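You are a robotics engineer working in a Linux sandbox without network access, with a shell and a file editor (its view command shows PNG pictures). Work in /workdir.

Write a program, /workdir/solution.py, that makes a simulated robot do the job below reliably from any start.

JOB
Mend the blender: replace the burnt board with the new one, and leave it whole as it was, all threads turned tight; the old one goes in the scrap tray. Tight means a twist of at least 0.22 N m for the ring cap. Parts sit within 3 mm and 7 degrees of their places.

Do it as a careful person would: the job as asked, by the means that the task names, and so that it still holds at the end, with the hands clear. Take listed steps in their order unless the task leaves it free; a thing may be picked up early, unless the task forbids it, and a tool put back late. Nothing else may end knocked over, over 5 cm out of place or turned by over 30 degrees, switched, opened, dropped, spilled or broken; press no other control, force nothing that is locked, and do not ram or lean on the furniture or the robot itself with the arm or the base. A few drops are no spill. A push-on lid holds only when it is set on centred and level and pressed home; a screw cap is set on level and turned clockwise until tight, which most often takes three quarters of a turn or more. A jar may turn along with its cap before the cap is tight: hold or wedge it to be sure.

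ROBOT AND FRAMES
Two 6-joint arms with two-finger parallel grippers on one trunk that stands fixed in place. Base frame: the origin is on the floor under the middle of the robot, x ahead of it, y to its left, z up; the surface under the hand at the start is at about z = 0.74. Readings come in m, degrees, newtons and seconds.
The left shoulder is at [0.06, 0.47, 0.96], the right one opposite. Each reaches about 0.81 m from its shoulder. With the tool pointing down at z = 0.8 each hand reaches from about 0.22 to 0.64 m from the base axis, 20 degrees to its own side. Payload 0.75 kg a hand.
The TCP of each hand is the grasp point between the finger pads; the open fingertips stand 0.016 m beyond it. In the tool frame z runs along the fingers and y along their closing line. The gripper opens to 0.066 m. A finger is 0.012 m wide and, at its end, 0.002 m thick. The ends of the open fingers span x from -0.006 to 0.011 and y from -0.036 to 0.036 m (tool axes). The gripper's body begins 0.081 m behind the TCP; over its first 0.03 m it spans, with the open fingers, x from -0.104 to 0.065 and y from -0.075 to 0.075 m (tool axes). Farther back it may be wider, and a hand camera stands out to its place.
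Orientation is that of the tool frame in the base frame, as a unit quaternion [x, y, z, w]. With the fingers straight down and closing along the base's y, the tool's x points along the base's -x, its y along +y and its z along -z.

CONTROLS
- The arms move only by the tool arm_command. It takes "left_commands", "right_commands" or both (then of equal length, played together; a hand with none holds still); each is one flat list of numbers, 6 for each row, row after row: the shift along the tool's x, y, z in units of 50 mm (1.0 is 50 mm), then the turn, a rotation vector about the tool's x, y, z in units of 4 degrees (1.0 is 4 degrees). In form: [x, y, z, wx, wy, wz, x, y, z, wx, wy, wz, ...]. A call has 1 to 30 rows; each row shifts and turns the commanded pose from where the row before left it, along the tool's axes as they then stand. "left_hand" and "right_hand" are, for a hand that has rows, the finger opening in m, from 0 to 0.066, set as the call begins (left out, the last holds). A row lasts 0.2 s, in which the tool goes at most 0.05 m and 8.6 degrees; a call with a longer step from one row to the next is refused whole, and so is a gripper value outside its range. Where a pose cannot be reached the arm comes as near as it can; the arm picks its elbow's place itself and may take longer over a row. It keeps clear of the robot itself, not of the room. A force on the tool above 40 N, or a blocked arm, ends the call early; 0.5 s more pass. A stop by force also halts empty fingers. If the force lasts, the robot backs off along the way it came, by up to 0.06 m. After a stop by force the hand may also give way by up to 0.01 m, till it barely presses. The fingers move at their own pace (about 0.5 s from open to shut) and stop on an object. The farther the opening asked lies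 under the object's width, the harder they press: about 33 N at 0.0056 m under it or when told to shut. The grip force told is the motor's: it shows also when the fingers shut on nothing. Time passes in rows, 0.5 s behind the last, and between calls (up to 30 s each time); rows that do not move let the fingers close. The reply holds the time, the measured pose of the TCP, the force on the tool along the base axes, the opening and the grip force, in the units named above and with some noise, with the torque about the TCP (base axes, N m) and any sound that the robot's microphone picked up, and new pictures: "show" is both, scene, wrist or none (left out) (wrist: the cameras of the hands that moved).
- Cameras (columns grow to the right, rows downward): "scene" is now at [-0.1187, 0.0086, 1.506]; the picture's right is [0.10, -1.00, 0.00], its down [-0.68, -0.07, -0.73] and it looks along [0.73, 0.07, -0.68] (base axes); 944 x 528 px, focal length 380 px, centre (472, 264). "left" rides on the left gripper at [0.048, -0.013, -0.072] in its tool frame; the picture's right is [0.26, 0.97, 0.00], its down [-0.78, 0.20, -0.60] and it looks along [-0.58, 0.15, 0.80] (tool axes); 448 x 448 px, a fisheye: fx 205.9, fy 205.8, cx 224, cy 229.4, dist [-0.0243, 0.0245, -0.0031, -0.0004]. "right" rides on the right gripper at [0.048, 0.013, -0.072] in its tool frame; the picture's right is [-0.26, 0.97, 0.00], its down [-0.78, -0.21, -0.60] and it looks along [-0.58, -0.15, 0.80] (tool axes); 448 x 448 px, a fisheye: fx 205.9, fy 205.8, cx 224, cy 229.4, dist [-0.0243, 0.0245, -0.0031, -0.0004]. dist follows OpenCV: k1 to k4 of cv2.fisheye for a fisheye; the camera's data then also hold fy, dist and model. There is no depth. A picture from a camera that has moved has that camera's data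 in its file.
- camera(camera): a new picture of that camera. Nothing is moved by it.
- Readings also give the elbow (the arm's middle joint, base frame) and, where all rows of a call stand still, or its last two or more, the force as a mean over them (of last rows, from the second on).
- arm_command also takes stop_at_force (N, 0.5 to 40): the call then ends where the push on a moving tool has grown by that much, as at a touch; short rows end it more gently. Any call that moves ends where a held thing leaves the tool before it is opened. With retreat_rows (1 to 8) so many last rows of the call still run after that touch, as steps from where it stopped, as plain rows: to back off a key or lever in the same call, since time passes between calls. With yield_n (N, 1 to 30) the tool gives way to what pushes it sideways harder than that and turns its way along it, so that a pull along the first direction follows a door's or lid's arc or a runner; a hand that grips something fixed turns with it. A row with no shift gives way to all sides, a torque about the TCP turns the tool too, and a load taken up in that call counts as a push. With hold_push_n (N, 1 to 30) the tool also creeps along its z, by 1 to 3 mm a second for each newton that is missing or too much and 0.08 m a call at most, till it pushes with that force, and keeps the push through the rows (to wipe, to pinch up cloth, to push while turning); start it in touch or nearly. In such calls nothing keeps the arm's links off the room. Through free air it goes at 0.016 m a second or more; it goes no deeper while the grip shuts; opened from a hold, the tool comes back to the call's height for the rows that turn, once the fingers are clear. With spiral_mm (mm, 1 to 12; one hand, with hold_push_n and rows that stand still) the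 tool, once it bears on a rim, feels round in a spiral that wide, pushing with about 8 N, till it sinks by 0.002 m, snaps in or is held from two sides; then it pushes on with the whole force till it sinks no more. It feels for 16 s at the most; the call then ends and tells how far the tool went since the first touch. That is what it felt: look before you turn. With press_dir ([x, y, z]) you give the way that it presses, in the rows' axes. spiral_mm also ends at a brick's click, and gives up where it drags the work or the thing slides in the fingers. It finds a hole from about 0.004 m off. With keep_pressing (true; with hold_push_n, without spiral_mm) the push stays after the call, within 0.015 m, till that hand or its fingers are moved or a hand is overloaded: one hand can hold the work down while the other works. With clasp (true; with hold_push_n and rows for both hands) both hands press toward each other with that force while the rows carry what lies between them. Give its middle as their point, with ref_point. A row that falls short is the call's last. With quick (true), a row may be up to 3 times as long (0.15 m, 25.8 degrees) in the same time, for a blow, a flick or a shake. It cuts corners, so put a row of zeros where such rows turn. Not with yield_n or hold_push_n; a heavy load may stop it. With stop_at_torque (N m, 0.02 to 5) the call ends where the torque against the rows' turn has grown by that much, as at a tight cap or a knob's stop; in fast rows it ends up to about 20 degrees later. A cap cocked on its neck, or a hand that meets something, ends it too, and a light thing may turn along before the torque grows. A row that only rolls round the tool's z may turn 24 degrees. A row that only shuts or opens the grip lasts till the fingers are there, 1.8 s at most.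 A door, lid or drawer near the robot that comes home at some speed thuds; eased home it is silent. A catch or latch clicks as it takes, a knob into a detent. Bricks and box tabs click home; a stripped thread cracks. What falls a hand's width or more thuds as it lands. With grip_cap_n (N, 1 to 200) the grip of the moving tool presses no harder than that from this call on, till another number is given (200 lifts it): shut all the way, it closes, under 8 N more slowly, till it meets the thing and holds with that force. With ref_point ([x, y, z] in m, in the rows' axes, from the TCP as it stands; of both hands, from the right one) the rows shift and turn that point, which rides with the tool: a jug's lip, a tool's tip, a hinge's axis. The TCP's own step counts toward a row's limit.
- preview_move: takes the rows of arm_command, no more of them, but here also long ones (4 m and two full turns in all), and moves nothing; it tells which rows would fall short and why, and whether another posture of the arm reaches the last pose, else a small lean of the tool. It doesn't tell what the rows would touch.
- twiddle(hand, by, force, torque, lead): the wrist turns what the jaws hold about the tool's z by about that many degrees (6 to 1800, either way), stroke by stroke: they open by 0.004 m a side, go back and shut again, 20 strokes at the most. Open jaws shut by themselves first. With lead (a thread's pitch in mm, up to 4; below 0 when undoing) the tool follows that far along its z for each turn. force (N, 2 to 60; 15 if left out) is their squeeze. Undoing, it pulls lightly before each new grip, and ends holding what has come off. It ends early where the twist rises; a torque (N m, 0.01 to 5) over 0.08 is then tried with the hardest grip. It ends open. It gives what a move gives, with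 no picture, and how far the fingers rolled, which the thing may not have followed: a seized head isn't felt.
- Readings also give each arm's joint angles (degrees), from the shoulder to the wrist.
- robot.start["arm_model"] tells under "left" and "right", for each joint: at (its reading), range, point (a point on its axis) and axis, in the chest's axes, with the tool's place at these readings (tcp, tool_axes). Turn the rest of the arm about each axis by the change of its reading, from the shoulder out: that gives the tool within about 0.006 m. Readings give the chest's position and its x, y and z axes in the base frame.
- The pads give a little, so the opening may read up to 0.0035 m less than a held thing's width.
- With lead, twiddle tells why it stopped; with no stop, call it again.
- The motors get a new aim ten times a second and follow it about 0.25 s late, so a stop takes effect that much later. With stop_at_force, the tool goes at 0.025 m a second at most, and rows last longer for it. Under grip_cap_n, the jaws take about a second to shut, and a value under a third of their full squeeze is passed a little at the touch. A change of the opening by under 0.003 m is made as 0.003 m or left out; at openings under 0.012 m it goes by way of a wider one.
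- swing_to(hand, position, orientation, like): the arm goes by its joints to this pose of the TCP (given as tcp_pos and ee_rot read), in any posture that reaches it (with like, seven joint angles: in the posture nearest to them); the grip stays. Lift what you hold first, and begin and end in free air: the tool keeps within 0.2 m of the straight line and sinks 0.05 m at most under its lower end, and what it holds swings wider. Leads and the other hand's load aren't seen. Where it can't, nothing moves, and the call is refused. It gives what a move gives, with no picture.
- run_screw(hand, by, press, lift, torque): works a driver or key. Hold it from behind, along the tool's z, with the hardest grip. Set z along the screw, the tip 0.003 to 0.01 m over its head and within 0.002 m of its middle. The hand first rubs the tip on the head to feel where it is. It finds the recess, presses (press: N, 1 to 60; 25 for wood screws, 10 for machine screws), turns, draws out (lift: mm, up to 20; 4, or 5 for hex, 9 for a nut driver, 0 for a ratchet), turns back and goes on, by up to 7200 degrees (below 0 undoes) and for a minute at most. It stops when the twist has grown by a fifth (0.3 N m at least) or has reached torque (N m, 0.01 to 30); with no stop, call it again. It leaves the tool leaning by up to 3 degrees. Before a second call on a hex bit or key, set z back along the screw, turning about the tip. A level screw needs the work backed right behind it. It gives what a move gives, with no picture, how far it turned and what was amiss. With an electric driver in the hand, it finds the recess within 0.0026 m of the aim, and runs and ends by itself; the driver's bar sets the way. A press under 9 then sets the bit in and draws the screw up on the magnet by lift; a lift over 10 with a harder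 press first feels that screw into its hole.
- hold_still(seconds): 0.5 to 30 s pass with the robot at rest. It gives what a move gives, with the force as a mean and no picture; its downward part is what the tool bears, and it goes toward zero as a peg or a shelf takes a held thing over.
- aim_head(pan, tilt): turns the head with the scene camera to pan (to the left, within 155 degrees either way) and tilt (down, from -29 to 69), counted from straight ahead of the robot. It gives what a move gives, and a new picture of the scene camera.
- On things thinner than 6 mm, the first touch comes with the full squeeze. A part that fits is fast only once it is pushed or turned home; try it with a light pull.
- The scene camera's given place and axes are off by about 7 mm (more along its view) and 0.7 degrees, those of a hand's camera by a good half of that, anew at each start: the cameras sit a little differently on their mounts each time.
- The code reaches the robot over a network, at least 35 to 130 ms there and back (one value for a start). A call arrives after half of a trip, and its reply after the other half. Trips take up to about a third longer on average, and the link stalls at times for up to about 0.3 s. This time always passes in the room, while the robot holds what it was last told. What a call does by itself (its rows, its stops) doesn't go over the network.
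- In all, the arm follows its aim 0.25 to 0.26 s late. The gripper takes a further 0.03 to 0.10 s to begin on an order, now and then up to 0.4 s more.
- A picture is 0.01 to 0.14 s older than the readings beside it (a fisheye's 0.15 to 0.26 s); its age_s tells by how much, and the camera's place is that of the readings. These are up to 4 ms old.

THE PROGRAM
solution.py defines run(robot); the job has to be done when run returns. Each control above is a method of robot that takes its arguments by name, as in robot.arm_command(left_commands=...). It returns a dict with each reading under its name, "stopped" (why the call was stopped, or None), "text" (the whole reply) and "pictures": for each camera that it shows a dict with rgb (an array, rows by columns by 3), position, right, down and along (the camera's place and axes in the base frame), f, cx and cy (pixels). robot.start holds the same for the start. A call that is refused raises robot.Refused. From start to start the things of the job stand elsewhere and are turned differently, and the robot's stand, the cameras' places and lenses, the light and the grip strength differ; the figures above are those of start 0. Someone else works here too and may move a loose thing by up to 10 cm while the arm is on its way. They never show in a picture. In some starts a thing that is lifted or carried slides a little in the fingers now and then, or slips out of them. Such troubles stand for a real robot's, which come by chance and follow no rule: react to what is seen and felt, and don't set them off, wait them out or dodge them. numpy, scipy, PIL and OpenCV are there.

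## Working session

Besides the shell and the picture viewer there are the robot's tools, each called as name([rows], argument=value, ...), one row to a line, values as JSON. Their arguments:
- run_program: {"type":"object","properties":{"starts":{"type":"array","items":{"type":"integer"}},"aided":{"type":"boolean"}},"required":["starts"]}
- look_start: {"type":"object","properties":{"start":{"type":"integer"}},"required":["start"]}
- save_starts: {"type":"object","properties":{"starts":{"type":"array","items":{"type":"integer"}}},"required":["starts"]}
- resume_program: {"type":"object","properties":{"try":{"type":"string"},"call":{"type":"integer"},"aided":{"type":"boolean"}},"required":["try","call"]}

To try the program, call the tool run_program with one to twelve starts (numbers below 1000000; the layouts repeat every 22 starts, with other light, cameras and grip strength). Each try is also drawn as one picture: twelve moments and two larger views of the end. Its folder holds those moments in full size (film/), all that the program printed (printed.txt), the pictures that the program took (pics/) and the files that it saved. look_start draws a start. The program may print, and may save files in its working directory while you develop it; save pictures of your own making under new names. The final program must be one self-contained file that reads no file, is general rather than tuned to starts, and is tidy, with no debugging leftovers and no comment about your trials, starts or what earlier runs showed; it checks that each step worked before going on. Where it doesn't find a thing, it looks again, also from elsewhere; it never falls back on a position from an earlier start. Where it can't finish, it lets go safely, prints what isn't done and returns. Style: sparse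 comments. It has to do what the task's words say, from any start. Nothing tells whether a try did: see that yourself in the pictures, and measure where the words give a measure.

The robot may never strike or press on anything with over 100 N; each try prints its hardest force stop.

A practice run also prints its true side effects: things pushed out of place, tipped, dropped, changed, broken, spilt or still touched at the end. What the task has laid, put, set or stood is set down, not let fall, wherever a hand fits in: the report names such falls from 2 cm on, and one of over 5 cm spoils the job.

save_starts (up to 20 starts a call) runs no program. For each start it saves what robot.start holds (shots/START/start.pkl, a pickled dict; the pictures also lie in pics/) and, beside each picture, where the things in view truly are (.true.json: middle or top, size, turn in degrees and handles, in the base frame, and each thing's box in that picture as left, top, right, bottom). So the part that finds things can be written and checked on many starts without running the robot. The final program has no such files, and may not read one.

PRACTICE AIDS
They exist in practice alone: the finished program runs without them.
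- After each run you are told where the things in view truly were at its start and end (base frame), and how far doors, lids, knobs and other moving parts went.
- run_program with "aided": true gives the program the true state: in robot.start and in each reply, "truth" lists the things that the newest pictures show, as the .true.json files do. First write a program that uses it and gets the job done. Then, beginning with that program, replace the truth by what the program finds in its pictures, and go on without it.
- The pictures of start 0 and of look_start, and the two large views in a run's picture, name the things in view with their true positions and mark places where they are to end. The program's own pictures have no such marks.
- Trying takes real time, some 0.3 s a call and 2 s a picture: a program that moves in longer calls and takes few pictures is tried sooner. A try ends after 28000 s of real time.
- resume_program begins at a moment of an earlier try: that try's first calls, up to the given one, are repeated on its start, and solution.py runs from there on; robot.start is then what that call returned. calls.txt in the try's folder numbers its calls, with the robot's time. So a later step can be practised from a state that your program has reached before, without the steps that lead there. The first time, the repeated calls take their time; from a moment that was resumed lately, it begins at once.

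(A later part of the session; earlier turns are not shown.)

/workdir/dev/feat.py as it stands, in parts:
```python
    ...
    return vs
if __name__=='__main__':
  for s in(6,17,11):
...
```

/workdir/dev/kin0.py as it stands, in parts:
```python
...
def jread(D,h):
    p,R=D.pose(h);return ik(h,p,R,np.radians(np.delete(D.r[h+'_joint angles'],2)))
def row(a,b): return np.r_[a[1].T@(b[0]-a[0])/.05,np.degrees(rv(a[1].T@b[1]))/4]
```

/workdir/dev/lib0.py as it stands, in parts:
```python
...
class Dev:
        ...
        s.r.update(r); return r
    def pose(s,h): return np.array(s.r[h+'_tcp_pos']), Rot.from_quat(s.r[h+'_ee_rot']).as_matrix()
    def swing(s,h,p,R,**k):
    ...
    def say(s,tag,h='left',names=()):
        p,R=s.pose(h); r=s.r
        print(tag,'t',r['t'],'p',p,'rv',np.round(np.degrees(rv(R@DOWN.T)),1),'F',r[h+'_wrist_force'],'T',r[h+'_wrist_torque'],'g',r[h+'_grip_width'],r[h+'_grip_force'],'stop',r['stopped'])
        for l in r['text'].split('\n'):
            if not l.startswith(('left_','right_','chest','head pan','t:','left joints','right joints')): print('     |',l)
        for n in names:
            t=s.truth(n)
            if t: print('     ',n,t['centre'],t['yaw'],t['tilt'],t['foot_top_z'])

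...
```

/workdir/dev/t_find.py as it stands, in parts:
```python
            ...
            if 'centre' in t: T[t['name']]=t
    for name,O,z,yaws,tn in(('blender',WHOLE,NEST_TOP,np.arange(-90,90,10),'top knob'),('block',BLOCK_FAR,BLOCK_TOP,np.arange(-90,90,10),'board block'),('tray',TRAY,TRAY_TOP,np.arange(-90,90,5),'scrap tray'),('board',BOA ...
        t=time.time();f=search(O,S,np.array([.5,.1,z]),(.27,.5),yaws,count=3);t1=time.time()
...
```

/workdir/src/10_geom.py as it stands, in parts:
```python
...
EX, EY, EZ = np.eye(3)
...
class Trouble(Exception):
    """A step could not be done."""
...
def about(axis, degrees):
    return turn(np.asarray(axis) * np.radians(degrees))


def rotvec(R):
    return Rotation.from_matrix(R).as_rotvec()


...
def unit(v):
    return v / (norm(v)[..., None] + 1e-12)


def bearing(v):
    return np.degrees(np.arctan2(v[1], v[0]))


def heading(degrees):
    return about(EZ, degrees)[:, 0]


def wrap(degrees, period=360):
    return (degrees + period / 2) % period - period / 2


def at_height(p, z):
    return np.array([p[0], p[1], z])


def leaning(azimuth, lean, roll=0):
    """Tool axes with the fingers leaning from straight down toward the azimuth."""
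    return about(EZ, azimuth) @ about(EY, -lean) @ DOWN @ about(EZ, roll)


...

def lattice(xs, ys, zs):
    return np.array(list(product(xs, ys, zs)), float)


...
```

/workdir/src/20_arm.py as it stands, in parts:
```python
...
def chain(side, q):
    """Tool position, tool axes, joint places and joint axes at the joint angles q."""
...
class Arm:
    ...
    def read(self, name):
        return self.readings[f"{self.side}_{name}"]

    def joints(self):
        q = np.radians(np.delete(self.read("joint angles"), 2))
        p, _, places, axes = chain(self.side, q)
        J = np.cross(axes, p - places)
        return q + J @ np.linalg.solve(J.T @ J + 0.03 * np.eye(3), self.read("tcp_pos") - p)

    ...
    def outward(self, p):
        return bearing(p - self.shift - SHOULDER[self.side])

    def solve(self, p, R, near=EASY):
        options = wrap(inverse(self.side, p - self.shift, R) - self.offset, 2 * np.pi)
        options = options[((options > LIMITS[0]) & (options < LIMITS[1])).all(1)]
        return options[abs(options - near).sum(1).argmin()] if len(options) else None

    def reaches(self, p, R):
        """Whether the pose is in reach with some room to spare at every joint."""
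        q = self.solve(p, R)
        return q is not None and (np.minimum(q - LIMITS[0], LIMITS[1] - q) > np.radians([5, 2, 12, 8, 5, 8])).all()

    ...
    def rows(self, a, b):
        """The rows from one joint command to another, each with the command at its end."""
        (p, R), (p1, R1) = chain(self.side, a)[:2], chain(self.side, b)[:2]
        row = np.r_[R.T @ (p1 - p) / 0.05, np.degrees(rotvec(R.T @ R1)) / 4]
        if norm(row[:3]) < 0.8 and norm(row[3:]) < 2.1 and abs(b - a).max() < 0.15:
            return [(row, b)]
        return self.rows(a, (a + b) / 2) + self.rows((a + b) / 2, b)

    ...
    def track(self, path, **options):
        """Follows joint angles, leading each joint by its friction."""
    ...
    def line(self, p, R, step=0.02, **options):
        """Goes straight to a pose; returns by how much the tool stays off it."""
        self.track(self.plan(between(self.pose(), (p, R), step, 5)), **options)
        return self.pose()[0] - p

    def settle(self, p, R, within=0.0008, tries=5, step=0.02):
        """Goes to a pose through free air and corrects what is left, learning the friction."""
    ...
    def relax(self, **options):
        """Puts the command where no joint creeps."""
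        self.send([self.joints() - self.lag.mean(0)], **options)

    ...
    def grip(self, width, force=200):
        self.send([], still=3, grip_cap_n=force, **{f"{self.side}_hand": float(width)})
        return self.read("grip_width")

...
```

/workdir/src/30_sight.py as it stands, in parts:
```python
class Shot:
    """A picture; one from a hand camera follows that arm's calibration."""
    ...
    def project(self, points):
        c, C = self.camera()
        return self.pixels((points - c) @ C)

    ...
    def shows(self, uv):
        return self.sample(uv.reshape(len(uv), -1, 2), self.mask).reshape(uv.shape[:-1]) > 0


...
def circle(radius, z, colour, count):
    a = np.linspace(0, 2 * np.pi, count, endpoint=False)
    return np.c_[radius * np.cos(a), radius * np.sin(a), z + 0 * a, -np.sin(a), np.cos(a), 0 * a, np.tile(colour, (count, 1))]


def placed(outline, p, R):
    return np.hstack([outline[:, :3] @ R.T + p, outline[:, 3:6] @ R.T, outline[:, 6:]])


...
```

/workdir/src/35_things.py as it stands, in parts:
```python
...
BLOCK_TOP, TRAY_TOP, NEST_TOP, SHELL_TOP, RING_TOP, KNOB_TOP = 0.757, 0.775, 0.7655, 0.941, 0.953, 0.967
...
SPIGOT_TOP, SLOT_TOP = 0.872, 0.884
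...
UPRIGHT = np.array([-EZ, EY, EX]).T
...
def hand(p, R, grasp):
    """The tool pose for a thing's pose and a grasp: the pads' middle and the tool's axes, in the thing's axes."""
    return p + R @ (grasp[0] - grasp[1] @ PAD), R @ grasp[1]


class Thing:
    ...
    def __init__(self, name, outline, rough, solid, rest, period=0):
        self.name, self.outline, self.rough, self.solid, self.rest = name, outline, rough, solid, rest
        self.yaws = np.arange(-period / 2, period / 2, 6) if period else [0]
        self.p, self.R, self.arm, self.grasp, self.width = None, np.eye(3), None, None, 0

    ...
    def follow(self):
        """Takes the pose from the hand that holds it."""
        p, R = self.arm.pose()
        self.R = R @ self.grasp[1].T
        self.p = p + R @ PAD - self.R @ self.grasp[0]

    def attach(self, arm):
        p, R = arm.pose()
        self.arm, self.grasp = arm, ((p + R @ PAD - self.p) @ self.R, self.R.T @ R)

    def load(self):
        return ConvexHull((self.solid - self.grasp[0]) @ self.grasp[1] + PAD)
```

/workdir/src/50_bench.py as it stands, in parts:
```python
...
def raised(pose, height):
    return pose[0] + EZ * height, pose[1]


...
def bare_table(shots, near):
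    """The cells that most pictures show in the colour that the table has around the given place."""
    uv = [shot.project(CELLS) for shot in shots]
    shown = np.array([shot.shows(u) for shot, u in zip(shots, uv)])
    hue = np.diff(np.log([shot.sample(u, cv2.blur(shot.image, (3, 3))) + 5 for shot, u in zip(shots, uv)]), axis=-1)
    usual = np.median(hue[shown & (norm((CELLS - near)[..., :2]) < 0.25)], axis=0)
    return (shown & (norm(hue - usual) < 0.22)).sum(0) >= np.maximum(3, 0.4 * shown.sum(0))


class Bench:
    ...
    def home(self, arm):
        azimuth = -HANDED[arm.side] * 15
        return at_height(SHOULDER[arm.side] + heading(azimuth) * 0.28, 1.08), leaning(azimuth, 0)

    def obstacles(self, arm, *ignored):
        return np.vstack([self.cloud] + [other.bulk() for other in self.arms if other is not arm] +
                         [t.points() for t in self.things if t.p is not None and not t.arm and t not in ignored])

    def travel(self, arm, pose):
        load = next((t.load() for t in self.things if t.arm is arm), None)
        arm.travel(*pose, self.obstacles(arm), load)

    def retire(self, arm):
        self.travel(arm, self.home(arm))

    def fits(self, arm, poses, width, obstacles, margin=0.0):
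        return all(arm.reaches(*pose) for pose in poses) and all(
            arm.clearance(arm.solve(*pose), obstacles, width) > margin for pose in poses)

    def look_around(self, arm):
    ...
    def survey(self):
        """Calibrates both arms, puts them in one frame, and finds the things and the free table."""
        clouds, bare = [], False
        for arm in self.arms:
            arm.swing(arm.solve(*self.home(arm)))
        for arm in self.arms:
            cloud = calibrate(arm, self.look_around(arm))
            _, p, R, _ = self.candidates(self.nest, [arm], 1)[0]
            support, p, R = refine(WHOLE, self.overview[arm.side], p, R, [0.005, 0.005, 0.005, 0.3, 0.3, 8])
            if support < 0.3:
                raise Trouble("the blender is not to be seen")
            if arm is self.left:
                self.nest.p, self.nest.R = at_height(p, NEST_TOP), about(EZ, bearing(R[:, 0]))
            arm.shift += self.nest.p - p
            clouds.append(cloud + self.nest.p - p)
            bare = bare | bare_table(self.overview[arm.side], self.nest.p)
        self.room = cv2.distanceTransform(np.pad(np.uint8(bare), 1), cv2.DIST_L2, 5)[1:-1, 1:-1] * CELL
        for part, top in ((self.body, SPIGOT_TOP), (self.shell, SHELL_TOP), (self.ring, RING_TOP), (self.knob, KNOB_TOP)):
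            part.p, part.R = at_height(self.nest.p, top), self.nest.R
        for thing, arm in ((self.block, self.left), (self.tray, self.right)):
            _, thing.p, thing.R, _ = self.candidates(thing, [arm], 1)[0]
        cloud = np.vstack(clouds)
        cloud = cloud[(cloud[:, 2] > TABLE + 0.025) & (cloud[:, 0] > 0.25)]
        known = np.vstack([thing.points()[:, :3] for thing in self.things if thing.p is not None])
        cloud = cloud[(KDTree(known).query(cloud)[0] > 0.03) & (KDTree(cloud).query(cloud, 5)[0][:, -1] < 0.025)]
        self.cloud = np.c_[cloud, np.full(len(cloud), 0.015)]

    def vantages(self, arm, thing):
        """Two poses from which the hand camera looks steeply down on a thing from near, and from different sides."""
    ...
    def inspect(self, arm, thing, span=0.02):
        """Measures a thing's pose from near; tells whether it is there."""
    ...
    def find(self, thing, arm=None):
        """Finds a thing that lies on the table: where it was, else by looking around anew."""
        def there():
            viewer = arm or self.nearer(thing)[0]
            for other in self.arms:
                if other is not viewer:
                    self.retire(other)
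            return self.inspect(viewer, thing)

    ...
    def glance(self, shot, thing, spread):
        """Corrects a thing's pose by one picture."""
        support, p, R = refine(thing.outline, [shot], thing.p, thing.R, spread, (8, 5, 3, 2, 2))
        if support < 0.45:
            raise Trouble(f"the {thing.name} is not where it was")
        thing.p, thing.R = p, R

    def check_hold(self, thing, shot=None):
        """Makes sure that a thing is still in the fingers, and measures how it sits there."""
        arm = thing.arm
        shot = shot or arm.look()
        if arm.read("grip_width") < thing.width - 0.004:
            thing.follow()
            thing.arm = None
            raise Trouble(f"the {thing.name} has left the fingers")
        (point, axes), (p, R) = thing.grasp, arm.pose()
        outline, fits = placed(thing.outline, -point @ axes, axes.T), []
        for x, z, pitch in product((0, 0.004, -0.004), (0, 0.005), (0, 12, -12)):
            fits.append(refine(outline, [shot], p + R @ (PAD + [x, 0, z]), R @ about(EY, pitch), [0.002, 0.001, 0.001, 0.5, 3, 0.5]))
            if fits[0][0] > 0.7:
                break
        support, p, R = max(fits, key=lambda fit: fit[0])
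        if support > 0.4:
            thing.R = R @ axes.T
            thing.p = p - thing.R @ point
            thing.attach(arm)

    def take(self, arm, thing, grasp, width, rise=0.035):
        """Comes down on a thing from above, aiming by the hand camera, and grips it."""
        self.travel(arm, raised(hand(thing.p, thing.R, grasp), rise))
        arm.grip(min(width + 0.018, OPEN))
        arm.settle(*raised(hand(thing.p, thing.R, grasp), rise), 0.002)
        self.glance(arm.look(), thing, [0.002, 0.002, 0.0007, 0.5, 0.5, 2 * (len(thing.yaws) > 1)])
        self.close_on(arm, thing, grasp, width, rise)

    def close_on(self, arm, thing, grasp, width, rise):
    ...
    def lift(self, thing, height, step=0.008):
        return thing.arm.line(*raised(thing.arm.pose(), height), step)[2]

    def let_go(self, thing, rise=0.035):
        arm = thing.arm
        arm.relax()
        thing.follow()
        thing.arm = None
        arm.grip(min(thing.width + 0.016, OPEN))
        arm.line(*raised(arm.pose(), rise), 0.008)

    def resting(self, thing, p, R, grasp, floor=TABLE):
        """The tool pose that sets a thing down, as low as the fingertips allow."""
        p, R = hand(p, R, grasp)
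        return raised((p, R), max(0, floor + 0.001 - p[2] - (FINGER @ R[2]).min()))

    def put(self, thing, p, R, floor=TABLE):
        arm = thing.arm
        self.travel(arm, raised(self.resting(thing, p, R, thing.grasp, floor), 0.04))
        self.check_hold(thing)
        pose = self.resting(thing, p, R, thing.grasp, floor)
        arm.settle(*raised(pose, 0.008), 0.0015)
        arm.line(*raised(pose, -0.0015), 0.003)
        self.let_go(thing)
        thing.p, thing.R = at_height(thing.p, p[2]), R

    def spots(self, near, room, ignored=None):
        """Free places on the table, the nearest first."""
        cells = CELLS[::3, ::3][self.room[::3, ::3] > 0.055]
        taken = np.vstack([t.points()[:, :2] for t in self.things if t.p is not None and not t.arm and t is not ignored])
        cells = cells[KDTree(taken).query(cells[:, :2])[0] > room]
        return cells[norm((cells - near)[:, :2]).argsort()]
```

```bash
cd /workdir; python - <<'E'
s=open('src/35_things.py').read()
s=s.replace("self.p, self.R, self.arm, self.grasp, self.width = None, np.eye(3), None, None, 0","self.p, self.R, self.arm, self.grasp, self.width, self.seated = None, np.eye(3), None, None, 0, False")
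open('src/35_things.py','w').write(s)
s=open('src/50_bench.py').read()
s=s.replace("part.p, part.R = at_height(self.nest.p, top), self.nest.R","part.p, part.R, part.seated = at_height(self.nest.p, top), self.nest.R, True")
s=s.replace("def resting(self, thing, p, R, grasp, floor=TABLE):","def resting(self, p, R, grasp, floor=TABLE):").replace("self.resting(thing, ","self.resting(")
open('src/50_bench.py','w').write(s)
E
cat > src/60_job.py <<'E'
OVERTURNED = np.diag([1.0, -1.0, -1.0])
PITCH, THREAD, STROKE = 0.00125, 0.004, 120
AROUND = 0.0015 * np.array([[0, 0, 0], [1, 0, 0], [-1, 0, 0], [0, 1, 0], [0, -1, 0], [2, 0, 0], [-2, 0, 0],
                            [1.2, 1.4, 0], [-1.2, -1.4, 0], [1.2, -1.4, 0], [-1.2, 1.4, 0]])


def lying(spot, yaw, back_up):
    """The pose of a board on the table; on its parts it lies a little aslant."""
    if back_up:
        return at_height(spot, TABLE + 0.008), about(EZ, yaw) @ about(EY, 4)
    return at_height(spot, TABLE), about(EZ, yaw) @ OVERTURNED


def flat_grasp(back_up, yaw, lean, roll):
    """A grasp on a lying board, by its edges or its ends, with the fingertips just clear of the table."""
    axes, by_ends = leaning(yaw, lean, roll), yaw % 180 != 0
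    sink = -((FINGER - PAD) @ axes[2]).min()
    if back_up:
        return np.array([0 if by_ends else -0.011, 0, sink - (0.0048 if by_ends else 0.0063)]), axes
    return np.array([0 if by_ends else -0.016, 0, -sink - 0.001]), OVERTURNED @ axes


def span(grasp):
    return 0.052 if abs(grasp[1][0, 1]) > 0.7 else 0.03


class Job(Bench):
    """The steps of the repair. Each can be taken up again after a mishap."""

    def can_take(self, arm, thing, p, R, grasp):
        pose = hand(p, R, grasp)
        return self.fits(arm, [pose, raised(pose, 0.04)], min(span(grasp) + 0.018, OPEN), self.obstacles(arm, thing))

    def flat_grasps(self, arm, board, p, R):
        for lean, yaw, roll in product((0, 15, 25, 35), (0, 180, 90, 270), (0, 180)):
            grasp = flat_grasp(R[2, 2] > 0, yaw, lean, roll)
            if self.can_take(arm, board, p, R, grasp):
                yield grasp

    def laying(self, arm, board, grasp, near, useful):
        """A place and turn in which a hand can lay a board down so that it is of use there."""
        for spot in self.spots(near, 0.06, board)[:60]:
            yaws = np.arange(0, 360, 20)
            for yaw in yaws[abs(wrap(yaws - self.left.outward(spot) + 90)).argsort()]:
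                p, R = lying(spot, yaw, grasp[1][2, 2] < 0)
                if self.can_take(arm, board, p, R, grasp) and useful(p, R):
                    return p, R
        return None

    def in_block(self, yaw):
        """The pose of a board that stands in the block with its bare back toward the yaw, counted from the block's."""
        R = self.block.R @ about(EZ, yaw)
        return self.block.p + R @ [0.0008, 0, 0.015], R @ UPRIGHT

    def in_slot(self):
        return self.body.p + self.body.R @ [-0.006, 0, 0.027], self.body.R @ UPRIGHT

    def standing_plan(self, p, R):
        """A slanting grasp on the lying new board with which it can be stood in the block, and the way it then faces."""
        for lean, yaw in product((39, 34, 29), (180, 0)):
            grasp = flat_grasp(R[2, 2] > 0, 0, lean, 180)
            if self.can_take(self.left, self.board, p, R, grasp):
                poses = [raised(hand(*self.in_block(yaw), grasp), height) for height in (0, 0.03)]
                if self.fits(self.left, poses, 0.046, self.obstacles(self.left, self.board)) and all(
                        abs(self.left.solve(*pose)[4]) > 0.2 for pose in poses):
                    return grasp, yaw
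        return None

    def workplace(self, arm):
        """Where a hand had best lay a board down for the next grasp."""
        return self.nest.p + ([-0.1, 0.3, 0] if arm is self.left else [-0.12, -0.1, 0])

    def stage_board(self):
        """Moves the new board to where the left hand can take it aslant."""
        board = self.board
        for arm in (self.left, self.right):
            if next(self.flat_grasps(arm, board, board.p, board.R), None):
                self.find(board, arm)
                for grasp in self.flat_grasps(arm, board, board.p, board.R):
                    place = self.laying(arm, board, grasp, self.workplace(arm), self.standing_plan)
                    if place:
                        self.take(arm, board, grasp, span(grasp))
                        self.lift(board, 0.03)
                        return self.put(board, *place)
        raise Trouble("neither hand can get at the new board")

    def top_grasp(self, p, R):
        """A grasp from above on the standing board with which it goes into the blender."""
        for roll, lean in product((180, 0), (0, 6, 12, 18, 24, -8, -16)):
            grasp = np.array([-0.019, 0, -0.002]), UPRIGHT.T @ leaning(0, lean, roll)
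            poses = [raised(hand(*place, grasp), height) for place in ((p, R), self.in_slot()) for height in (0, 0.022)]
            if all(self.left.reaches(*pose) for pose in poses):
                return grasp
        return None

    def stand_board(self):
        """Stands the new board in the block, contacts down, so that it can be taken from above."""
        board, block, left = self.board, self.block, self.left
        self.find(block, left)
        self.find(board)
        if not self.standing_plan(board.p, board.R):
            self.stage_board()
            self.find(block, left)
            self.find(board, left)
        plan = self.standing_plan(board.p, board.R)
        if not plan:
            raise Trouble("the new board does not lie well")
        grasp, self.facing = plan
        self.take(left, board, grasp, 0.03)
        self.lift(board, 0.04)
        self.travel(left, raised(hand(*self.in_block(self.facing), board.grasp), 0.04))
        for height in (0.04, 0.02):
            left.settle(*raised(hand(*self.in_block(self.facing), board.grasp), height))
            shot = left.look()
            self.check_hold(board, shot)
            self.glance(shot, block, [0.0015, 0.002, 0.001, 0.3, 0.3, 1])
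        self.seat(board, *self.in_block(self.facing), 0.011, 0.004)
        p, R = self.in_block(self.facing)
        toward = unit((SHOULDER["left"] - p) * FLAT)
        drag = next((by for by in (0, 0.015, 0.03) if self.top_grasp(p + toward * (by - 0.005), R)), 0.042)
        if drag:
            left.line(left.pose()[0] + toward * drag + EZ * 0.002, left.pose()[1], 0.003)
            block.p = block.p + toward * drag
        self.let_go(board)
        board.seated = True

    def seat(self, thing, p, R, depth, within, twists=(0,)):
        """Lowers a thing into a seat that it enters by the depth; where it bears on the rim, tries beside that."""
        arm, level = thing.arm, about(EZ, bearing(np.cross(R[:, 1], EZ)))
        for offset in AROUND @ level.T:
            pose = hand(p + offset, R, thing.grasp)
            arm.settle(*raised(pose, depth + 0.004), 0.0005)
            if arm.line(*raised(pose, depth - 0.0055), 0.002)[2] < 0.003:
                for twist in twists:
                    pose = hand(p + offset, about(EZ, twist) @ R, thing.grasp)
                    if arm.line(*raised(pose, -0.002), 0.002)[2] < 0.002 + within:
                        return
            arm.line(*raised(hand(p + offset, R, thing.grasp), depth + 0.006), 0.003)
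            self.check_hold(thing)
        raise Trouble(f"the {thing.name} does not go into its place")

    def hold_body(self):
        """The right hand holds the body down in its nest."""
        right, azimuth = self.right, self.right.outward(self.nest.p)
        for short, lean in product((0, 0.002, 0.004), (80, 75)):
            R = leaning(azimuth, lean)
            p = at_height(self.nest.p, 0.84) - R @ PAD - heading(azimuth) * short
            if right.reaches(p, R):
                break
        self.travel(right, (p - heading(azimuth) * 0.06, R))
        right.grip(OPEN)
        right.settle(p - heading(azimuth) * 0.05, R)
        right.look()
        right.settle(p - heading(azimuth) * 0.025, R)
        right.line(p, R, 0.005)
        right.relax()
        if not 0.05 < right.grip(0) < 0.06:
            raise Trouble("the right hand has not got the body")
        right.relax()
        self.holding = True

    def release_body(self):
        right = self.right
        right.grip(OPEN)
        p, R = right.pose()
        right.line(p - unit(R[:, 2] * FLAT) * 0.06, R, 0.008)
        self.holding = False
        self.retire(right)

    def round_grasp(self, p, depth, height, sweep=0):
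        """The most upright grasp on a round part with which the left arm can lift it by the height and turn it."""
        azimuth = self.left.outward(p)
        for lean in range(0, 44, 4):
            grasp = -EZ * depth, leaning(0, lean)
            if all(self.left.reaches(*hand(p + EZ * h, about(EZ, azimuth + a), grasp))
                   for h, a in ((0, 0), (height, 0), (THREAD, sweep / 2), (THREAD, -sweep / 2))):
                return grasp
        raise Trouble("the blender is out of the left arm's reach")

    def radial(self, p):
        return about(EZ, self.left.outward(p))

    def pull_off(self, part, height):
        """Lifts a part off the held body; tells whether it came."""
        start, level = part.arm.pose(), self.right.pose()[0][2]
        for rise in (0.008, 0.016):
            short = -part.arm.line(*raised(start, rise), 0.002)[2]
        if short > 0.004 or self.right.pose()[0][2] > level + 0.004:
            part.arm.line(*start, 0.003)
            return False
        part.arm.line(*raised(start, height), 0.008)
        self.check_hold(part)
        part.seated = False
        return True

    def park(self, part):
        for spot in self.spots(self.block.p + [-0.05, 0.2, 0], 0.075):
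            p = at_height(spot, part.rest)
            pose = hand(p, self.radial(p), part.grasp)
            if self.fits(self.left, [pose, raised(pose, 0.06)], OPEN, self.obstacles(self.left), 0.01):
                return self.put(part, p, self.radial(p))
        raise Trouble(f"there is no room for the {part.name}")

    def remove_knob(self):
        knob = self.knob
        if not self.inspect(self.left, knob):
            raise Trouble("the knob is not to be seen on the blender")
        for part, top in ((self.body, SPIGOT_TOP), (self.shell, SHELL_TOP), (self.ring, RING_TOP)):
            part.p = knob.p + EZ * (top - KNOB_TOP)
        knob.R = self.radial(knob.p)
        self.take(self.left, knob, self.round_grasp(knob.p, 0.0065, 0.04), 0.038)
        if not self.pull_off(knob, 0.035):
            raise Trouble("the knob does not come off")
        self.park(knob)

    def wind(self, grasp, start, end, **options):
        """Turns the hand about the ring cap's axis."""
        azimuth, angles = self.left.outward(self.ring.p), np.linspace(start, end, int(abs(end - start) / 6) + 2)[1:]
        self.left.track(self.left.plan([hand(self.ring.p, about(EZ, azimuth + a), grasp) for a in angles]), **options)

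    def regrip(self, grasp, start, end):
        left, ring = self.left, self.ring
        left.relax()
        left.grip(OPEN)
        self.wind(grasp, start, end)
        left.settle(*hand(ring.p, about(EZ, left.outward(ring.p) + end), grasp), tries=3)
        left.relax()
        if left.grip(0) < ring.width - 0.004:
            raise Trouble("the fingers have lost the ring cap")

    def remove_ring(self):
        ring, half = self.ring, STROKE / 2
        ring.R, grasp = self.radial(ring.p), self.round_grasp(ring.p, 0.006, 0.04, STROKE)
        self.take(self.left, ring, grasp, 0.052)
        top, at = ring.p[2] + THREAD, 0
        for count in range(1, 21):
            self.wind(grasp, at, half)
            ring.p = at_height(ring.p, min(ring.p[2] + PITCH * (half - at) / 360, top))
            at = 0 if count >= 11 and count % 3 == 2 else -half
            self.regrip(grasp, half, at)
            if at == 0:
                ring.attach(self.left)
                if self.pull_off(ring, 0.035):
                    return self.park(ring)
        raise Trouble("the ring cap does not come off")

    def remove_shell(self):
        shell = self.shell
        shell.R = self.shell_turn = self.radial(shell.p)
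        self.take(self.left, shell, self.round_grasp(shell.p, 0.015, 0.115), 0.053, 0.04)
        if not self.pull_off(shell, 0.112):
            raise Trouble("the shell does not come off")
        self.park(shell)

    def remove_burnt(self):
        """Draws the burnt board out of its slot and lays it down for the right hand."""
        burnt, body, left = self.burnt, self.body, self.left
        if not self.inspect(left, body):
            raise Trouble("the open body is not to be seen")
        burnt.p, burnt.R = self.in_slot()
        grasp = np.array([-0.014, 0, -0.003]), UPRIGHT.T @ leaning(0, 55)
        place = self.laying(left, burnt, grasp, self.workplace(self.right),
                            lambda p, R: next(self.flat_grasps(self.right, burnt, p, R), None))
        if not place:
            raise Trouble("there is no room to hand the burnt board over")
        self.travel(left, raised(hand(burnt.p, burnt.R, grasp), 0.035))
        left.grip(0.048)
        left.look()
        self.close_on(left, burnt, grasp, 0.03, 0.035)
        self.lift(burnt, 0.02, 0.003)
        left.line(left.pose()[0] - body.R[:, 0] * 0.04 + EZ * 0.01, left.pose()[1], 0.008)
        self.put(burnt, *place)

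    def scrap_burnt(self):
        burnt, tray, right = self.burnt, self.tray, self.right
        self.find(tray, right)
        self.find(burnt, right)
        floor = tray.p[2] - 0.031
        for grasp in self.flat_grasps(right, burnt, burnt.p, burnt.R):
            for yaw in np.arange(0, 360, 15):
                p, R = lying(tray.p, right.outward(tray.p) + yaw, False)
                p = p + EZ * (floor - TABLE)
                if self.can_take(right, burnt, p, R, grasp):
                    self.take(right, burnt, grasp, span(grasp))
                    self.lift(burnt, 0.03)
                    self.put(burnt, p, R, floor)
                    return self.retire(right)
        raise Trouble("the right hand cannot bring the burnt board to the tray")

    def fit_board(self):
        board, body, left = self.board, self.body, self.left
        if not self.inspect(left, body):
            raise Trouble("the open body is not to be seen")
        self.find(self.block, left)
        self.facing += 180 * (self.in_block(self.facing)[1][:, 2] @ board.R[:, 2] < 0)
        board.p, board.R = self.in_block(self.facing)
        grasp = self.top_grasp(board.p, board.R)
        self.travel(left, raised(hand(board.p, board.R, grasp), 0.035))
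        left.grip(0.048)
        left.look()
        self.close_on(left, board, grasp, 0.03, 0.035)
        self.lift(board, 0.035, 0.004)
        board.seated = False
        self.check_hold(board)
        p, R = raised(hand(*self.in_slot(), board.grasp), 0.02)
        self.travel(left, (p - body.R[:, 0] * 0.045, R))
        left.settle(p - body.R[:, 0] * 0.006, R, step=0.008)
        shot = left.look()
        self.check_hold(board, shot)
        self.glance(shot, body, [0.002, 0.002, 0.0007, 0.3, 0.3, 1])
        self.seat(board, *self.in_slot(), 0.011, 0.002)
        self.let_go(board, 0.03)
        left.look()
        board.seated = True

    def fetch(self, part, grasp, width):
        self.find(part, self.left)
        if part is not self.shell:
            part.R = self.radial(part.p)
        self.take(self.left, part, grasp, width, 0.04)
        self.lift(part, 0.04)

    def bring(self, part, p, R, height):
        self.travel(self.left, raised(hand(p, R, part.grasp), height))
        self.left.settle(*raised(hand(p, R, part.grasp), height - 0.008))
        self.check_hold(part)

    def fit_shell(self):
        shell, left = self.shell, self.left
        p, R = self.body.p + EZ * (SHELL_TOP - SPIGOT_TOP), self.shell_turn
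        self.fetch(shell, self.round_grasp(p, 0.015, 0.115), 0.053)
        self.bring(shell, p, R, 0.113)
        left.settle(*raised(hand(p, R, shell.grasp), 0.068), step=0.008)
        left.line(*raised(hand(p, R, shell.grasp), 0.025), 0.005)
        self.check_hold(shell)
        self.seat(shell, p, R, 0.006, 0.0013, (0, 8, -8, 16, -16))
        self.let_go(shell, 0.04)
        shell.seated = True
        self.glance(left.look(), shell, [0.002, 0.002, 0.001, 0.5, 0.5, 0])

    def fit_ring(self):
        ring, left, half = self.ring, self.left, STROKE / 2
        p = self.shell.p + EZ * (RING_TOP + THREAD - SHELL_TOP)
        grasp = self.round_grasp(p, 0.006, 0.04, STROKE)
        self.fetch(ring, grasp, 0.052)
        self.bring(ring, p, self.radial(p), 0.038)
        self.seat(ring, p, self.radial(p), 0.018, 0.002)
        ring.p, ring.seated, at = p, True, 0
        for _ in range(16):
            for start in np.arange(at, -half, -30):
                self.wind(grasp, start, start - 30)
                if abs(left.read("wrist_torque")[2]) > 0.33:
                    ring.attach(left)
                    self.let_go(ring)
                    return self.glance(left.look(), ring, [0.002, 0.002, 0.001, 0.5, 0.5, 0])
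            ring.p = at_height(p, max(ring.p[2] - PITCH * (at + half) / 360, p[2] - THREAD))
            self.regrip(grasp, -half, half)
            at = half
        raise Trouble("the ring cap does not get tight")

    def fit_knob(self):
        knob, left = self.knob, self.left
        p = self.ring.p + EZ * (KNOB_TOP - RING_TOP)
        self.fetch(knob, self.round_grasp(p, 0.0065, 0.04), 0.038)
        self.bring(knob, p, self.radial(p), 0.033)
        left.heard = ""
        self.seat(knob, p, self.radial(p), 0.009, 0.004)
        pose = hand(p, self.radial(p), knob.grasp)
        for depth in np.arange(0.004, 0.0125, 0.002):
            if "snap" not in left.heard:
                left.line(*raised(pose, -depth), 0.002)
        self.let_go(knob)
        self.glance(left.look(), knob, [0.002, 0.002, 0.001, 0.5, 0.5, 0])

    def rest(self):
        for arm in self.arms:
            self.retire(arm)

    def steps(self):
        return [self.survey, self.stand_board, self.hold_body, self.remove_knob, self.remove_ring, self.remove_shell,
                self.release_body, self.remove_burnt, self.scrap_burnt, self.fit_board, self.fit_shell, self.fit_ring,
                self.fit_knob, self.rest]
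E
cat > dev/core.py <<'E'
import os,glob,pickle,sys,time,traceback,functools
for f in sorted(glob.glob('/workdir/src/*.py')): exec(compile(open(f).read(),f,'exec'))
np.set_printoptions(precision=4, suppress=True, linewidth=200)
COUNT=[0];TAG=[''];LOG=[None];DEPTH=[0];JOB=[None]
def log(*a):
    if LOG[0]: print('  '*DEPTH[0]+' '.join(str(x) for x in a),file=LOG[0],flush=True)
def mm(v): return '('+' '.join('%.1f'%(x*1e3) for x in np.ravel(v))+')'
def ang(R): return '[yaw %.1f z %s]'%(bearing(R[:,0]) if abs(R[2,0])<.7 else bearing(R[:,2]),np.degrees(np.arcsin(R[2].clip(-1,1))).round(1))
TRUE={'knob':'top knob','shell':'handle shell','body':'blender body','blender':'blender body'}
def truth(r,name):
    for t in r.get('truth') or []:
        if t['name']==TRUE.get(name,name) and 'centre' in t: return t
def tr(thing):
    t=truth(JOB[0].left.readings,thing.name)
    return '' if not t else 'TRUE %s yaw %s tilt %s z %s'%(t['centre'],t['yaw'],t['tilt'],t['foot_top_z'])
def say(thing): return thing.name+(' ?' if thing.p is None else ' '+mm(thing.p)+ang(thing.R))+' '+tr(thing)
def dump(shot,readings,tag):
    a=shot.arm;j=JOB[0]
    d=dict(pic=shot.lens,cam=a.side if a else 'scene',tag=tag,truth=readings.get('truth'),read={k:v for k,v in readings.items() if k not in('pictures','text','truth')},cal=a and (a.offset.copy(),a.shift.copy(),a.eye),
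           things=j and {t.name:(t.p,t.R,t.grasp if t.arm else None) for t in j.things})
    pickle.dump(d,open(f'p{COUNT[0]:03d}_{d["cam"]}_{tag}.pkl','wb'));shot.name=COUNT[0];COUNT[0]+=1
_look=Arm.look
def look(self):
    s=_look(self);f=sys._getframe(1)
    while f.f_code.co_name in('wrapper','look'): f=f.f_back
    t=f.f_locals.get('thing') or f.f_locals.get('part');dump(s,self.readings,f.f_code.co_name.strip('<>').replace('_','')+('-'+t.name.split()[0] if t else ''));log('pic',s.name);return s
Arm.look=look
def traced(cls,name,before=None,after=None):
    g=getattr(cls,name)
    def wrapper(self,*a,**k):
        if before: log(name,before(self,*a,**k))
        DEPTH[0]+=bool(before)
        try: r=g(self,*a,**k)
        finally: DEPTH[0]-=bool(before)
        if after: log(name,'->',after(self,r,*a,**k))
        return r
    wrapper.__name__=name;setattr(cls,name,wrapper)
def instrument():
    F=lambda s:'F %s Tz %.2f'%(s.read('wrist_force'),s.read('wrist_torque')[2])
    traced(Arm,'line',after=lambda s,r,p,*a,**k:s.side[0]+' '+mm(p)+' err '+mm(r)+' '+F(s))
    traced(Arm,'grip',after=lambda s,r,*a,**k:'%s %s %.4f %sN'%(s.side[0],a,r,s.read('grip_force')))
    traced(Arm,'travel',after=lambda s,r,p,*a,**k:s.side[0]+' '+mm(p)+' err '+mm(s.pose()[0]-p)+' q '+str(np.degrees(s.joints()).round()))
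    traced(Arm,'swing',after=lambda s,r,*a:s.side)
    traced(Job,'wind',after=lambda s,r,g,a,b,**k:'%d %d off %s '%(a,b,mm(s.left.pose()[0]+s.left.pose()[1]@PAD-s.ring.p-g[0]))+F(s.left)+' lag6 %.1f w %.4f'%(np.degrees(s.left.joints()-s.left.command)[5],s.left.read('grip_width')))
    for n in 'inspect glance take close_on'.split():
        if hasattr(Job,n): traced(Job,n,lambda s,a,t,*x,**k:say(t),lambda s,r,a,t,*x,**k:'%s %s'%(r,say(t)))
    for n in 'find check_hold put seat pull_off let_go'.split():
        if hasattr(Job,n): traced(Job,n,lambda s,t,*x,**k:t.name+(' grasp '+mm(t.grasp[0]) if t.arm else ''),lambda s,r,t,*x,**k:'%s %s'%(r,say(t))+(' grasp '+mm(t.grasp[0]) if t.arm else ''))
    for n in('refine','search','calibrate'):
        def w(*a,_g=globals()[n],_n=n,**k):
            r=_g(*a,**k)
            if _n=='refine': log('refine %.2f'%r[0],'moved',mm(r[1]-a[2]),np.degrees(rotvec(a[3].T@r[2])).round(1))
            elif _n=='search': log('search',[('%.2f'%x[0],mm(x[1]),round(bearing(x[2][:,0]))) for x in r])
            else: log('calibrate',np.degrees(a[0].offset).round(1),mm(a[0].shift),mm(a[0].eye[0]),len(r))
            return r
        globals()[n]=w
class Proxy:
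    def __init__(s,robot,n=0): s.robot,s.n,s.start,s.Refused=robot,n,robot.start,robot.Refused
    def __getattr__(s,k):
        def f(**kw):
            r=getattr(s.robot,k)(**kw);s.n+=1
            for l in r['text'].splitlines():
                if l.startswith('heard'): log('!!',l)
            if r.get('stopped'): log('!! stopped',r['stopped'])
            return r
        return f
def checkpoint(job,robot,name):
    keep=job.overview;job.overview={}
    for a in job.arms: a.robot=None
    r=job.left.readings;pics=r.pop('pictures',None)
    pickle.dump((robot.n,job),open(f'ck_{name}.pkl','wb'));log('== CHECKPOINT',name,'call',robot.n,'t',r['t'],'real %.0f'%(time.time()-T0),'cpu %.0f'%time.process_time())
    job.overview=keep;r['pictures']=pics
    for a in job.arms: a.robot=robot
T0=time.time()
def develop(robot,resume=None,until=None,extra=None):
    LOG[0]=open('log.txt','w');instrument();robot=Proxy(robot);first=None
    if resume:
        robot.n,job=pickle.load(open('/workdir/runs/%s/ck_%s.pkl'%resume,'rb'));first=resume[1];job.left.readings.update(robot.start)
        for a in job.arms: a.robot=robot
        fresh=Job.__new__(Job);fresh.__dict__.update(job.__dict__);job.shapes() if hasattr(job,'shapes') else 0
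    else: job=Job(robot)
    JOB[0]=job;steps=job.steps();names=[s.__name__ for s in steps]
    try:
        for step in steps[names.index(first) if first else 0:]:
            checkpoint(job,robot,step.__name__)
            if step.__name__==until: break
            job.persist(step) if hasattr(job,'persist') else step()
        if extra: extra(job,robot)
        print('DONE',job.left.readings['t'],robot.n,COUNT[0])
    except Exception as e:
        log(traceback.format_exc());print('FAILED in',step.__name__,repr(e)[:200]);job.left.look()
def loadshots(pats,arms=None,cal=False):
    """shots from saved pictures; arms are shared per side"""
    arms={} if arms is None else arms;out=[]
    for pat in [pats] if isinstance(pats,str) else pats:
        for f in sorted(glob.glob(pat)):
            d=pickle.load(open(f,'rb'));h=d['cam'];a=None
            if h!='scene':
                r=dict(d['read'],pictures={h:d['pic']})
                if h not in arms: arms[h]=Arm(None,r,h)
                a=arms[h];a.readings=r
                if cal: a.offset,a.shift,a.eye=d['cal']
            s=Shot(d['pic'],a);s.truth=d['truth'];s.name=f;s.things=d.get('things');out.append(s)
    return out
def rect(shot,p,R,w,h,step=.0001):
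    G=np.stack(np.meshgrid(np.arange(-w/2,w/2,step),np.arange(h/2,-h/2,-step),[0]),-1)[:,:,0]
    im=cv2.remap(shot.lens['rgb'][...,::-1].copy(),np.float32(shot.project(G@R.T+p)),None,cv2.INTER_CUBIC)
    for k in np.arange(-int(w/.01),int(w/.01)+1)*.005:
        X=int((k+w/2)/step);cv2.line(im,(X,0),(X,8),(0,255,255));cv2.putText(im,'%d'%round(k*1e3),(X-8,20),0,.35,(0,255,255))
    for k in np.arange(-int(h/.01),int(h/.01)+1)*.005:
        Y=int((h/2-k)/step);cv2.line(im,(0,Y),(8,Y),(0,255,255));cv2.putText(im,'%d'%round(k*1e3),(10,Y+4),0,.35,(0,255,255))
    return im
def over(shot,outline,p,R,size=120,px=400,text=''):
    uv=shot.project(placed(outline,p,R)[:,:3]);c=np.median(uv,0);size=max(size,int(np.ptp(uv,axis=0).max()*1.25));size=min(size,440);sc=px/size
    M=np.array([[sc,0,px/2-sc*c[0]],[0,sc,px/2-sc*c[1]]]);im=cv2.warpAffine(shot.lens['rgb'][...,::-1].copy(),M,(px,px),flags=cv2.INTER_CUBIC)
    for u,ok in zip(uv@M[:,:2].T+M[:,2],shot.shows(uv)): cv2.circle(im,tuple(np.int32(np.clip(u,-999,999)*16)),20,(255,0,255) if ok else (255,255,0),-1,cv2.LINE_AA,4)
    cv2.putText(im,text,(3,14),0,.45,(0,255,255));return im
E
cat > solution.py <<'E'
import sys; sys.path.insert(0,'/workdir/dev')
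from core import *
def run(robot): develop(robot)
E
python -c "
import sys; sys.path.insert(0,'dev')
from core import *
print('ok')"
```

```text
Traceback (most recent call last):
  File "<string>", line 3, in <module>
    from core import *
  File "/workdir/dev/core.py", line 2, in <module>
    for f in sorted(glob.glob('/workdir/src/*.py')): exec(compile(open(f).read(),f,'exec'))
                                                     ~~~~^^^^^^^^^^^^^^^^^^^^^^^^^^^^^^^^^^
  File "/workdir/src/50_bench.py", line 17, in <module>
    CEILING = lattice(np.arange(0.25, 0.9, 0.03), np.arange(-0.6, 0.7, 0.03), [0.98], [0])
TypeError: lattice() takes 3 positional arguments but 4 were given
```

run_program(starts=[6,0,4], aided=true)

```text
start 6: the program crashed; ended at 0 s after 0 calls; force stops 0; side effects: none; picture: runs/031_start6/film.png
truly, at the start (base frame, m): new board middle [0.481, 0.225, 0.744], turned 4.0 degrees; handle shell middle [0.42, 0.12, 0.903], turned -90.0 degrees; ring cap middle [0.42, 0.12, 0.947], turned -90.0 degrees; top knob middle [0.42, 0.12, 0.96], turned -90.0 degrees; scrap tray top [0.46, -0.18, 0.744], turned -90.0 degrees; blender body middle [0.42, 0.12, 0.854], turned -90.0 degrees; scrap tray middle [0.46, -0.18, 0.757], turned -90.0 degrees; board block middle [0.48, 0.32, 0.748], turned -90.0 degrees
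truly, at the end (base frame, m): new board middle [0.481, 0.225, 0.744], turned 4.0 degrees; handle shell middle [0.42, 0.12, 0.903], turned -90.0 degrees; ring cap middle [0.42, 0.12, 0.947], turned -90.0 degrees; top knob middle [0.42, 0.12, 0.96], turned -90.0 degrees; scrap tray top [0.46, -0.18, 0.744], turned -90.0 degrees; blender body middle [0.42, 0.12, 0.854], turned -90.0 degrees; scrap tray middle [0.46, -0.18, 0.757], turned -90.0 degrees; board block middle [0.48, 0.32, 0.748], turned -90.0 degrees
Traceback (most recent call last):
  File "solution.py", line 2, in <module>
    from core import *
  File "/workdir/dev/core.py", line 2, in <module>
    for f in sorted(glob.glob('/workdir/src/*.py')): exec(compile(open(f).read(),f,'exec'))
                                                     ~~~~^^^^^^^^^^^^^^^^^^^^^^^^^^^^^^^^^^
  File "/workdir/src/50_bench.py", line 17, in <module>
    CEILING = lattice(np.arange(0.25, 0.9, 0.03), np.arange(-0.6, 0.7, 0.03), [0.98], [0])
TypeError: lattice() takes 3 positional arguments but 4 were given

start 0: the program crashed; ended at 0 s after 0 calls; force stops 0; side effects: none; picture: runs/031_start0/film.png
truly, at the start (base frame, m): new board middle [0.519, -0.025, 0.744], turned 36.0 degrees; handle shell middle [0.42, 0.07, 0.903], turned -90.0 degrees; ring cap middle [0.42, 0.07, 0.947], turned -90.0 degrees; top knob middle [0.42, 0.07, 0.96], turned -90.0 degrees; scrap tray top [0.46, -0.23, 0.744], turned -90.0 degrees; blender body middle [0.42, 0.07, 0.854], turned -90.0 degrees; scrap tray middle [0.46, -0.23, 0.757], turned -90.0 degrees
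truly, at the end (base frame, m): new board middle [0.519, -0.025, 0.744], turned 36.0 degrees; handle shell middle [0.42, 0.07, 0.903], turned -90.0 degrees; ring cap middle [0.42, 0.07, 0.947], turned -90.0 degrees; top knob middle [0.42, 0.07, 0.96], turned -90.0 degrees; scrap tray top [0.46, -0.23, 0.744], turned -90.0 degrees; blender body middle [0.42, 0.07, 0.854], turned -90.0 degrees; scrap tray middle [0.46, -0.23, 0.757], turned -90.0 degrees
Traceback (most recent call last):
  File "solution.py", line 2, in <module>
    from core import *
  File "/workdir/dev/core.py", line 2, in <module>
    for f in sorted(glob.glob('/workdir/src/*.py')): exec(compile(open(f).read(),f,'exec'))
                                                     ~~~~^^^^^^^^^^^^^^^^^^^^^^^^^^^^^^^^^^
  File "/workdir/src/50_bench.py", line 17, in <module>
    CEILING = lattice(np.arange(0.25, 0.9, 0.03), np.arange(-0.6, 0.7, 0.03), [0.98], [0])
TypeError: lattice() takes 3 positional arguments but 4 were given

start 4: the program crashed; ended at 0 s after 0 calls; force stops 0; side effects: none; picture: runs/031_start4/film.png
truly, at the start (base frame, m): new board middle [0.637, 0.351, 0.75], turned -114.0 degrees; handle shell middle [0.52, 0.17, 0.903], turned -90.0 degrees; ring cap middle [0.52, 0.17, 0.947], turned -90.0 degrees; top knob middle [0.52, 0.17, 0.96], turned -90.0 degrees; scrap tray top [0.56, -0.13, 0.744], turned -90.0 degrees; blender body middle [0.52, 0.17, 0.854], turned -90.0 degrees
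truly, at the end (base frame, m): new board middle [0.637, 0.351, 0.75], turned -114.0 degrees; handle shell middle [0.52, 0.17, 0.903], turned -90.0 degrees; ring cap middle [0.52, 0.17, 0.947], turned -90.0 degrees; top knob middle [0.52, 0.17, 0.96], turned -90.0 degrees; scrap tray top [0.56, -0.13, 0.744], turned -90.0 degrees; blender body middle [0.52, 0.17, 0.854], turned -90.0 degrees
Traceback (most recent call last):
  File "solution.py", line 2, in <module>
    from core import *
  File "/workdir/dev/core.py", line 2, in <module>
    for f in sorted(glob.glob('/workdir/src/*.py')): exec(compile(open(f).read(),f,'exec'))
                                                     ~~~~^^^^^^^^^^^^^^^^^^^^^^^^^^^^^^^^^^
  File "/workdir/src/50_bench.py", line 17, in <module>
    CEILING = lattice(np.arange(0.25, 0.9, 0.03), np.arange(-0.6, 0.7, 0.03), [0.98], [0])
TypeError: lattice() takes 3 positional arguments but 4 were given
```

```bash
cd /workdir; sed -i 's/    return np.array(list(product(xs, ys, zs)), float)/    return np.array(list(product(*axes)), float)/; s/^def lattice(xs, ys, zs):/def lattice(*axes):/' src/10_geom.py
cat > dev/dry.py <<'E'
"""kinematic dry run of the planning with perfect vision"""
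import sys; sys.path.insert(0,'/workdir/dev')
import core,json
from core import *
class Fake:
    Refused=RuntimeError
    def __init__(s,start):
        s.start=start;s.r=dict(start);s.q={h:np.radians(np.delete(start[h+'_joint angles'],2)) for h in('left','right')};s.t=0;s.n=0;s.cmd=dict(s.q)
    def out(s):
        for h,q in s.q.items(): s.r[h+'_joint angles']=np.insert(np.degrees(q),2,0);s.r[h+'_tcp_pos']=chain(h,q)[0]
        s.n+=1;s.r.update(stopped=None,text='heard: snap',t=s.t);return dict(s.r)
def send(self,commands,still=2,**o):
    stops=[self.command,*commands];rows=[r for a,b in zip(stops,stops[1:]) for r in self.rows(a,b)]
    self.command=stops[-1];f=self.robot;f.q[self.side]=stops[-1];f.t+=.2*(len(rows)+still)+.6;self.readings.update(f.out());self.heard+='snap'
def swing(self,q): send(self,[q])
core.LAG[:]=0;Arm.send=send;Arm.swing=swing
def grip(self,w,force=200):
    if w==0:
        j=JOB[0];pad=self.pose()[0]+self.pose()[1]@PAD
        f=sys._getframe(1)
        while f.f_code.co_name=='wrapper': f=f.f_back
        w=f.f_locals.get('width',.056 if self.side=='right' else .052)-.001
    self.robot.r[self.side+'_grip_width']=self.readings[self.side+'_grip_width']=w;return w
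Arm.grip=grip
def look(self): COUNT[0]+=1;return None
Arm.look=look
def survey(self):
    for arm in self.arms: arm.swing(arm.solve(*self.home(arm)))
    for arm in self.arms: self.look_around(arm)
    B,K,N,ky,ny=self.case;self.nest.p=at_height(B,NEST_TOP)
    for part, top in ((self.body, SPIGOT_TOP), (self.shell, SHELL_TOP), (self.ring, RING_TOP), (self.knob, KNOB_TOP)): part.p,part.R,part.seated=at_height(B,top),np.eye(3),True
    self.block.p,self.block.R=at_height(K,BLOCK_TOP),about(EZ,ky);self.tray.p=at_height(B+[.04,-.3,0],TRAY_TOP);self.board.p,self.board.R=lying(N,ny,True)
    if N[2]>.748: self.board.p,self.board.R=at_height(N,.754),about(EZ,ny)@about(EY,-11)
    self.cloud=np.array([[self.foot+.5*(z-.74),B[1]+y,z,.015] for y in np.arange(-.4,.03,.03) for z in np.arange(.77,1,.03)])
    bare=(CELLS[...,0]>B[0]-.22)&(CELLS[...,1]<B[1]+.58)&~((CELLS[...,0]>self.foot)&(CELLS[...,1]<B[1]+.03))
    self.room = cv2.distanceTransform(np.pad(np.uint8(bare), 1), cv2.DIST_L2, 5)[1:-1, 1:-1] * CELL
Job.survey=survey
def inspect(self,arm,thing,*a,**k):
    v=self.vantages(arm,thing)
    for pose in v: self.travel(arm,pose);arm.grip(OPEN);arm.look()
    if not v: raise RuntimeError('no vantage '+thing.name+arm.side)
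    return True
Job.inspect=inspect;Job.glance=lambda *a,**k:None
def check(self,thing,shot=None): thing.arm.look();thing.follow()
Job.check_hold=check
_wind=Job.wind
def wind(self,grasp,a,b,**k):
    _wind(self,grasp,a,b,**k);self.left.robot.turned+=(a-b)*(self.left.read('grip_width')<.06)
    self.left.robot.r['left_wrist_torque']=self.left.readings['left_wrist_torque']=[0,0,.5*(self.left.robot.turned>0)]
Job.wind=wind
def case(n):
    T={t['name']:t for t in json.load(open(f'/workdir/shots/{n}/pics/000_scene.true.json'))['things'] if 'centre' in t}
    for c in('left','right'): T.update({t['name']:t for t in json.load(open(f'/workdir/shots/{n}/pics/000_{c}.true.json'))['things'] if 'centre' in t})
    B=np.array(T['top knob']['centre']);b=T.get('new board') or dict(centre={7:[.534,.157,.744]}[n],yaw=0)
    return B,(np.array([.681,.345,0]) if n==4 else B+[.06,.2,0]),np.array(b['centre']),-12.5*(n==4),(b['yaw']+90)
def dry(c,foot,verbose=False):
    robot=Fake(pickle.load(open('/workdir/shots/0/start.pkl','rb')));robot.turned=0;job=JOB[0]=Job(robot);job.case=c;job.foot=foot;t=time.time();msg='ok'
    for step in job.steps():
        log('==',step.__name__)
        try: step()
        except Exception as e: msg=step.__name__+' '+repr(e);log(traceback.format_exc());break
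    return '%s calls %d t %.0f pics %d cpu %.0f'%(msg,robot.n,robot.t,COUNT[0],time.time()-t)
if __name__=='__main__':
    LOG[0]=open('/tmp/dry.txt','w');instrument()
    for n in map(int,sys.argv[1:]):
        c=case(n);COUNT[0]=0;log('######',n);print(n,c[0][:2],c[2][:2],c[4],dry(c,max(c[0][0]+.13,c[2][0]+.04 if c[2][1]<c[0][1]+.06 else 0)),flush=True)
E
timeout 550 python dev/dry.py 6 0 4
```

```text
6 [0.42 0.12] [0.481 0.225] 94.0 stand_board Trouble('the left arm finds no way to [0.446 0.241 0.807]') calls 33 t 177 pics 27 cpu 2
0 [0.42 0.07] [ 0.519 -0.025] 126.0 stand_board Trouble('neither hand can get at the new board') calls 34 t 175 pics 28 cpu 1
4 [0.52 0.17] [0.637 0.351] -24.0 hold_body Trouble('the right arm finds no way to [0.477 0.11  0.846]') calls 52 t 231 pics 33 cpu 2
```

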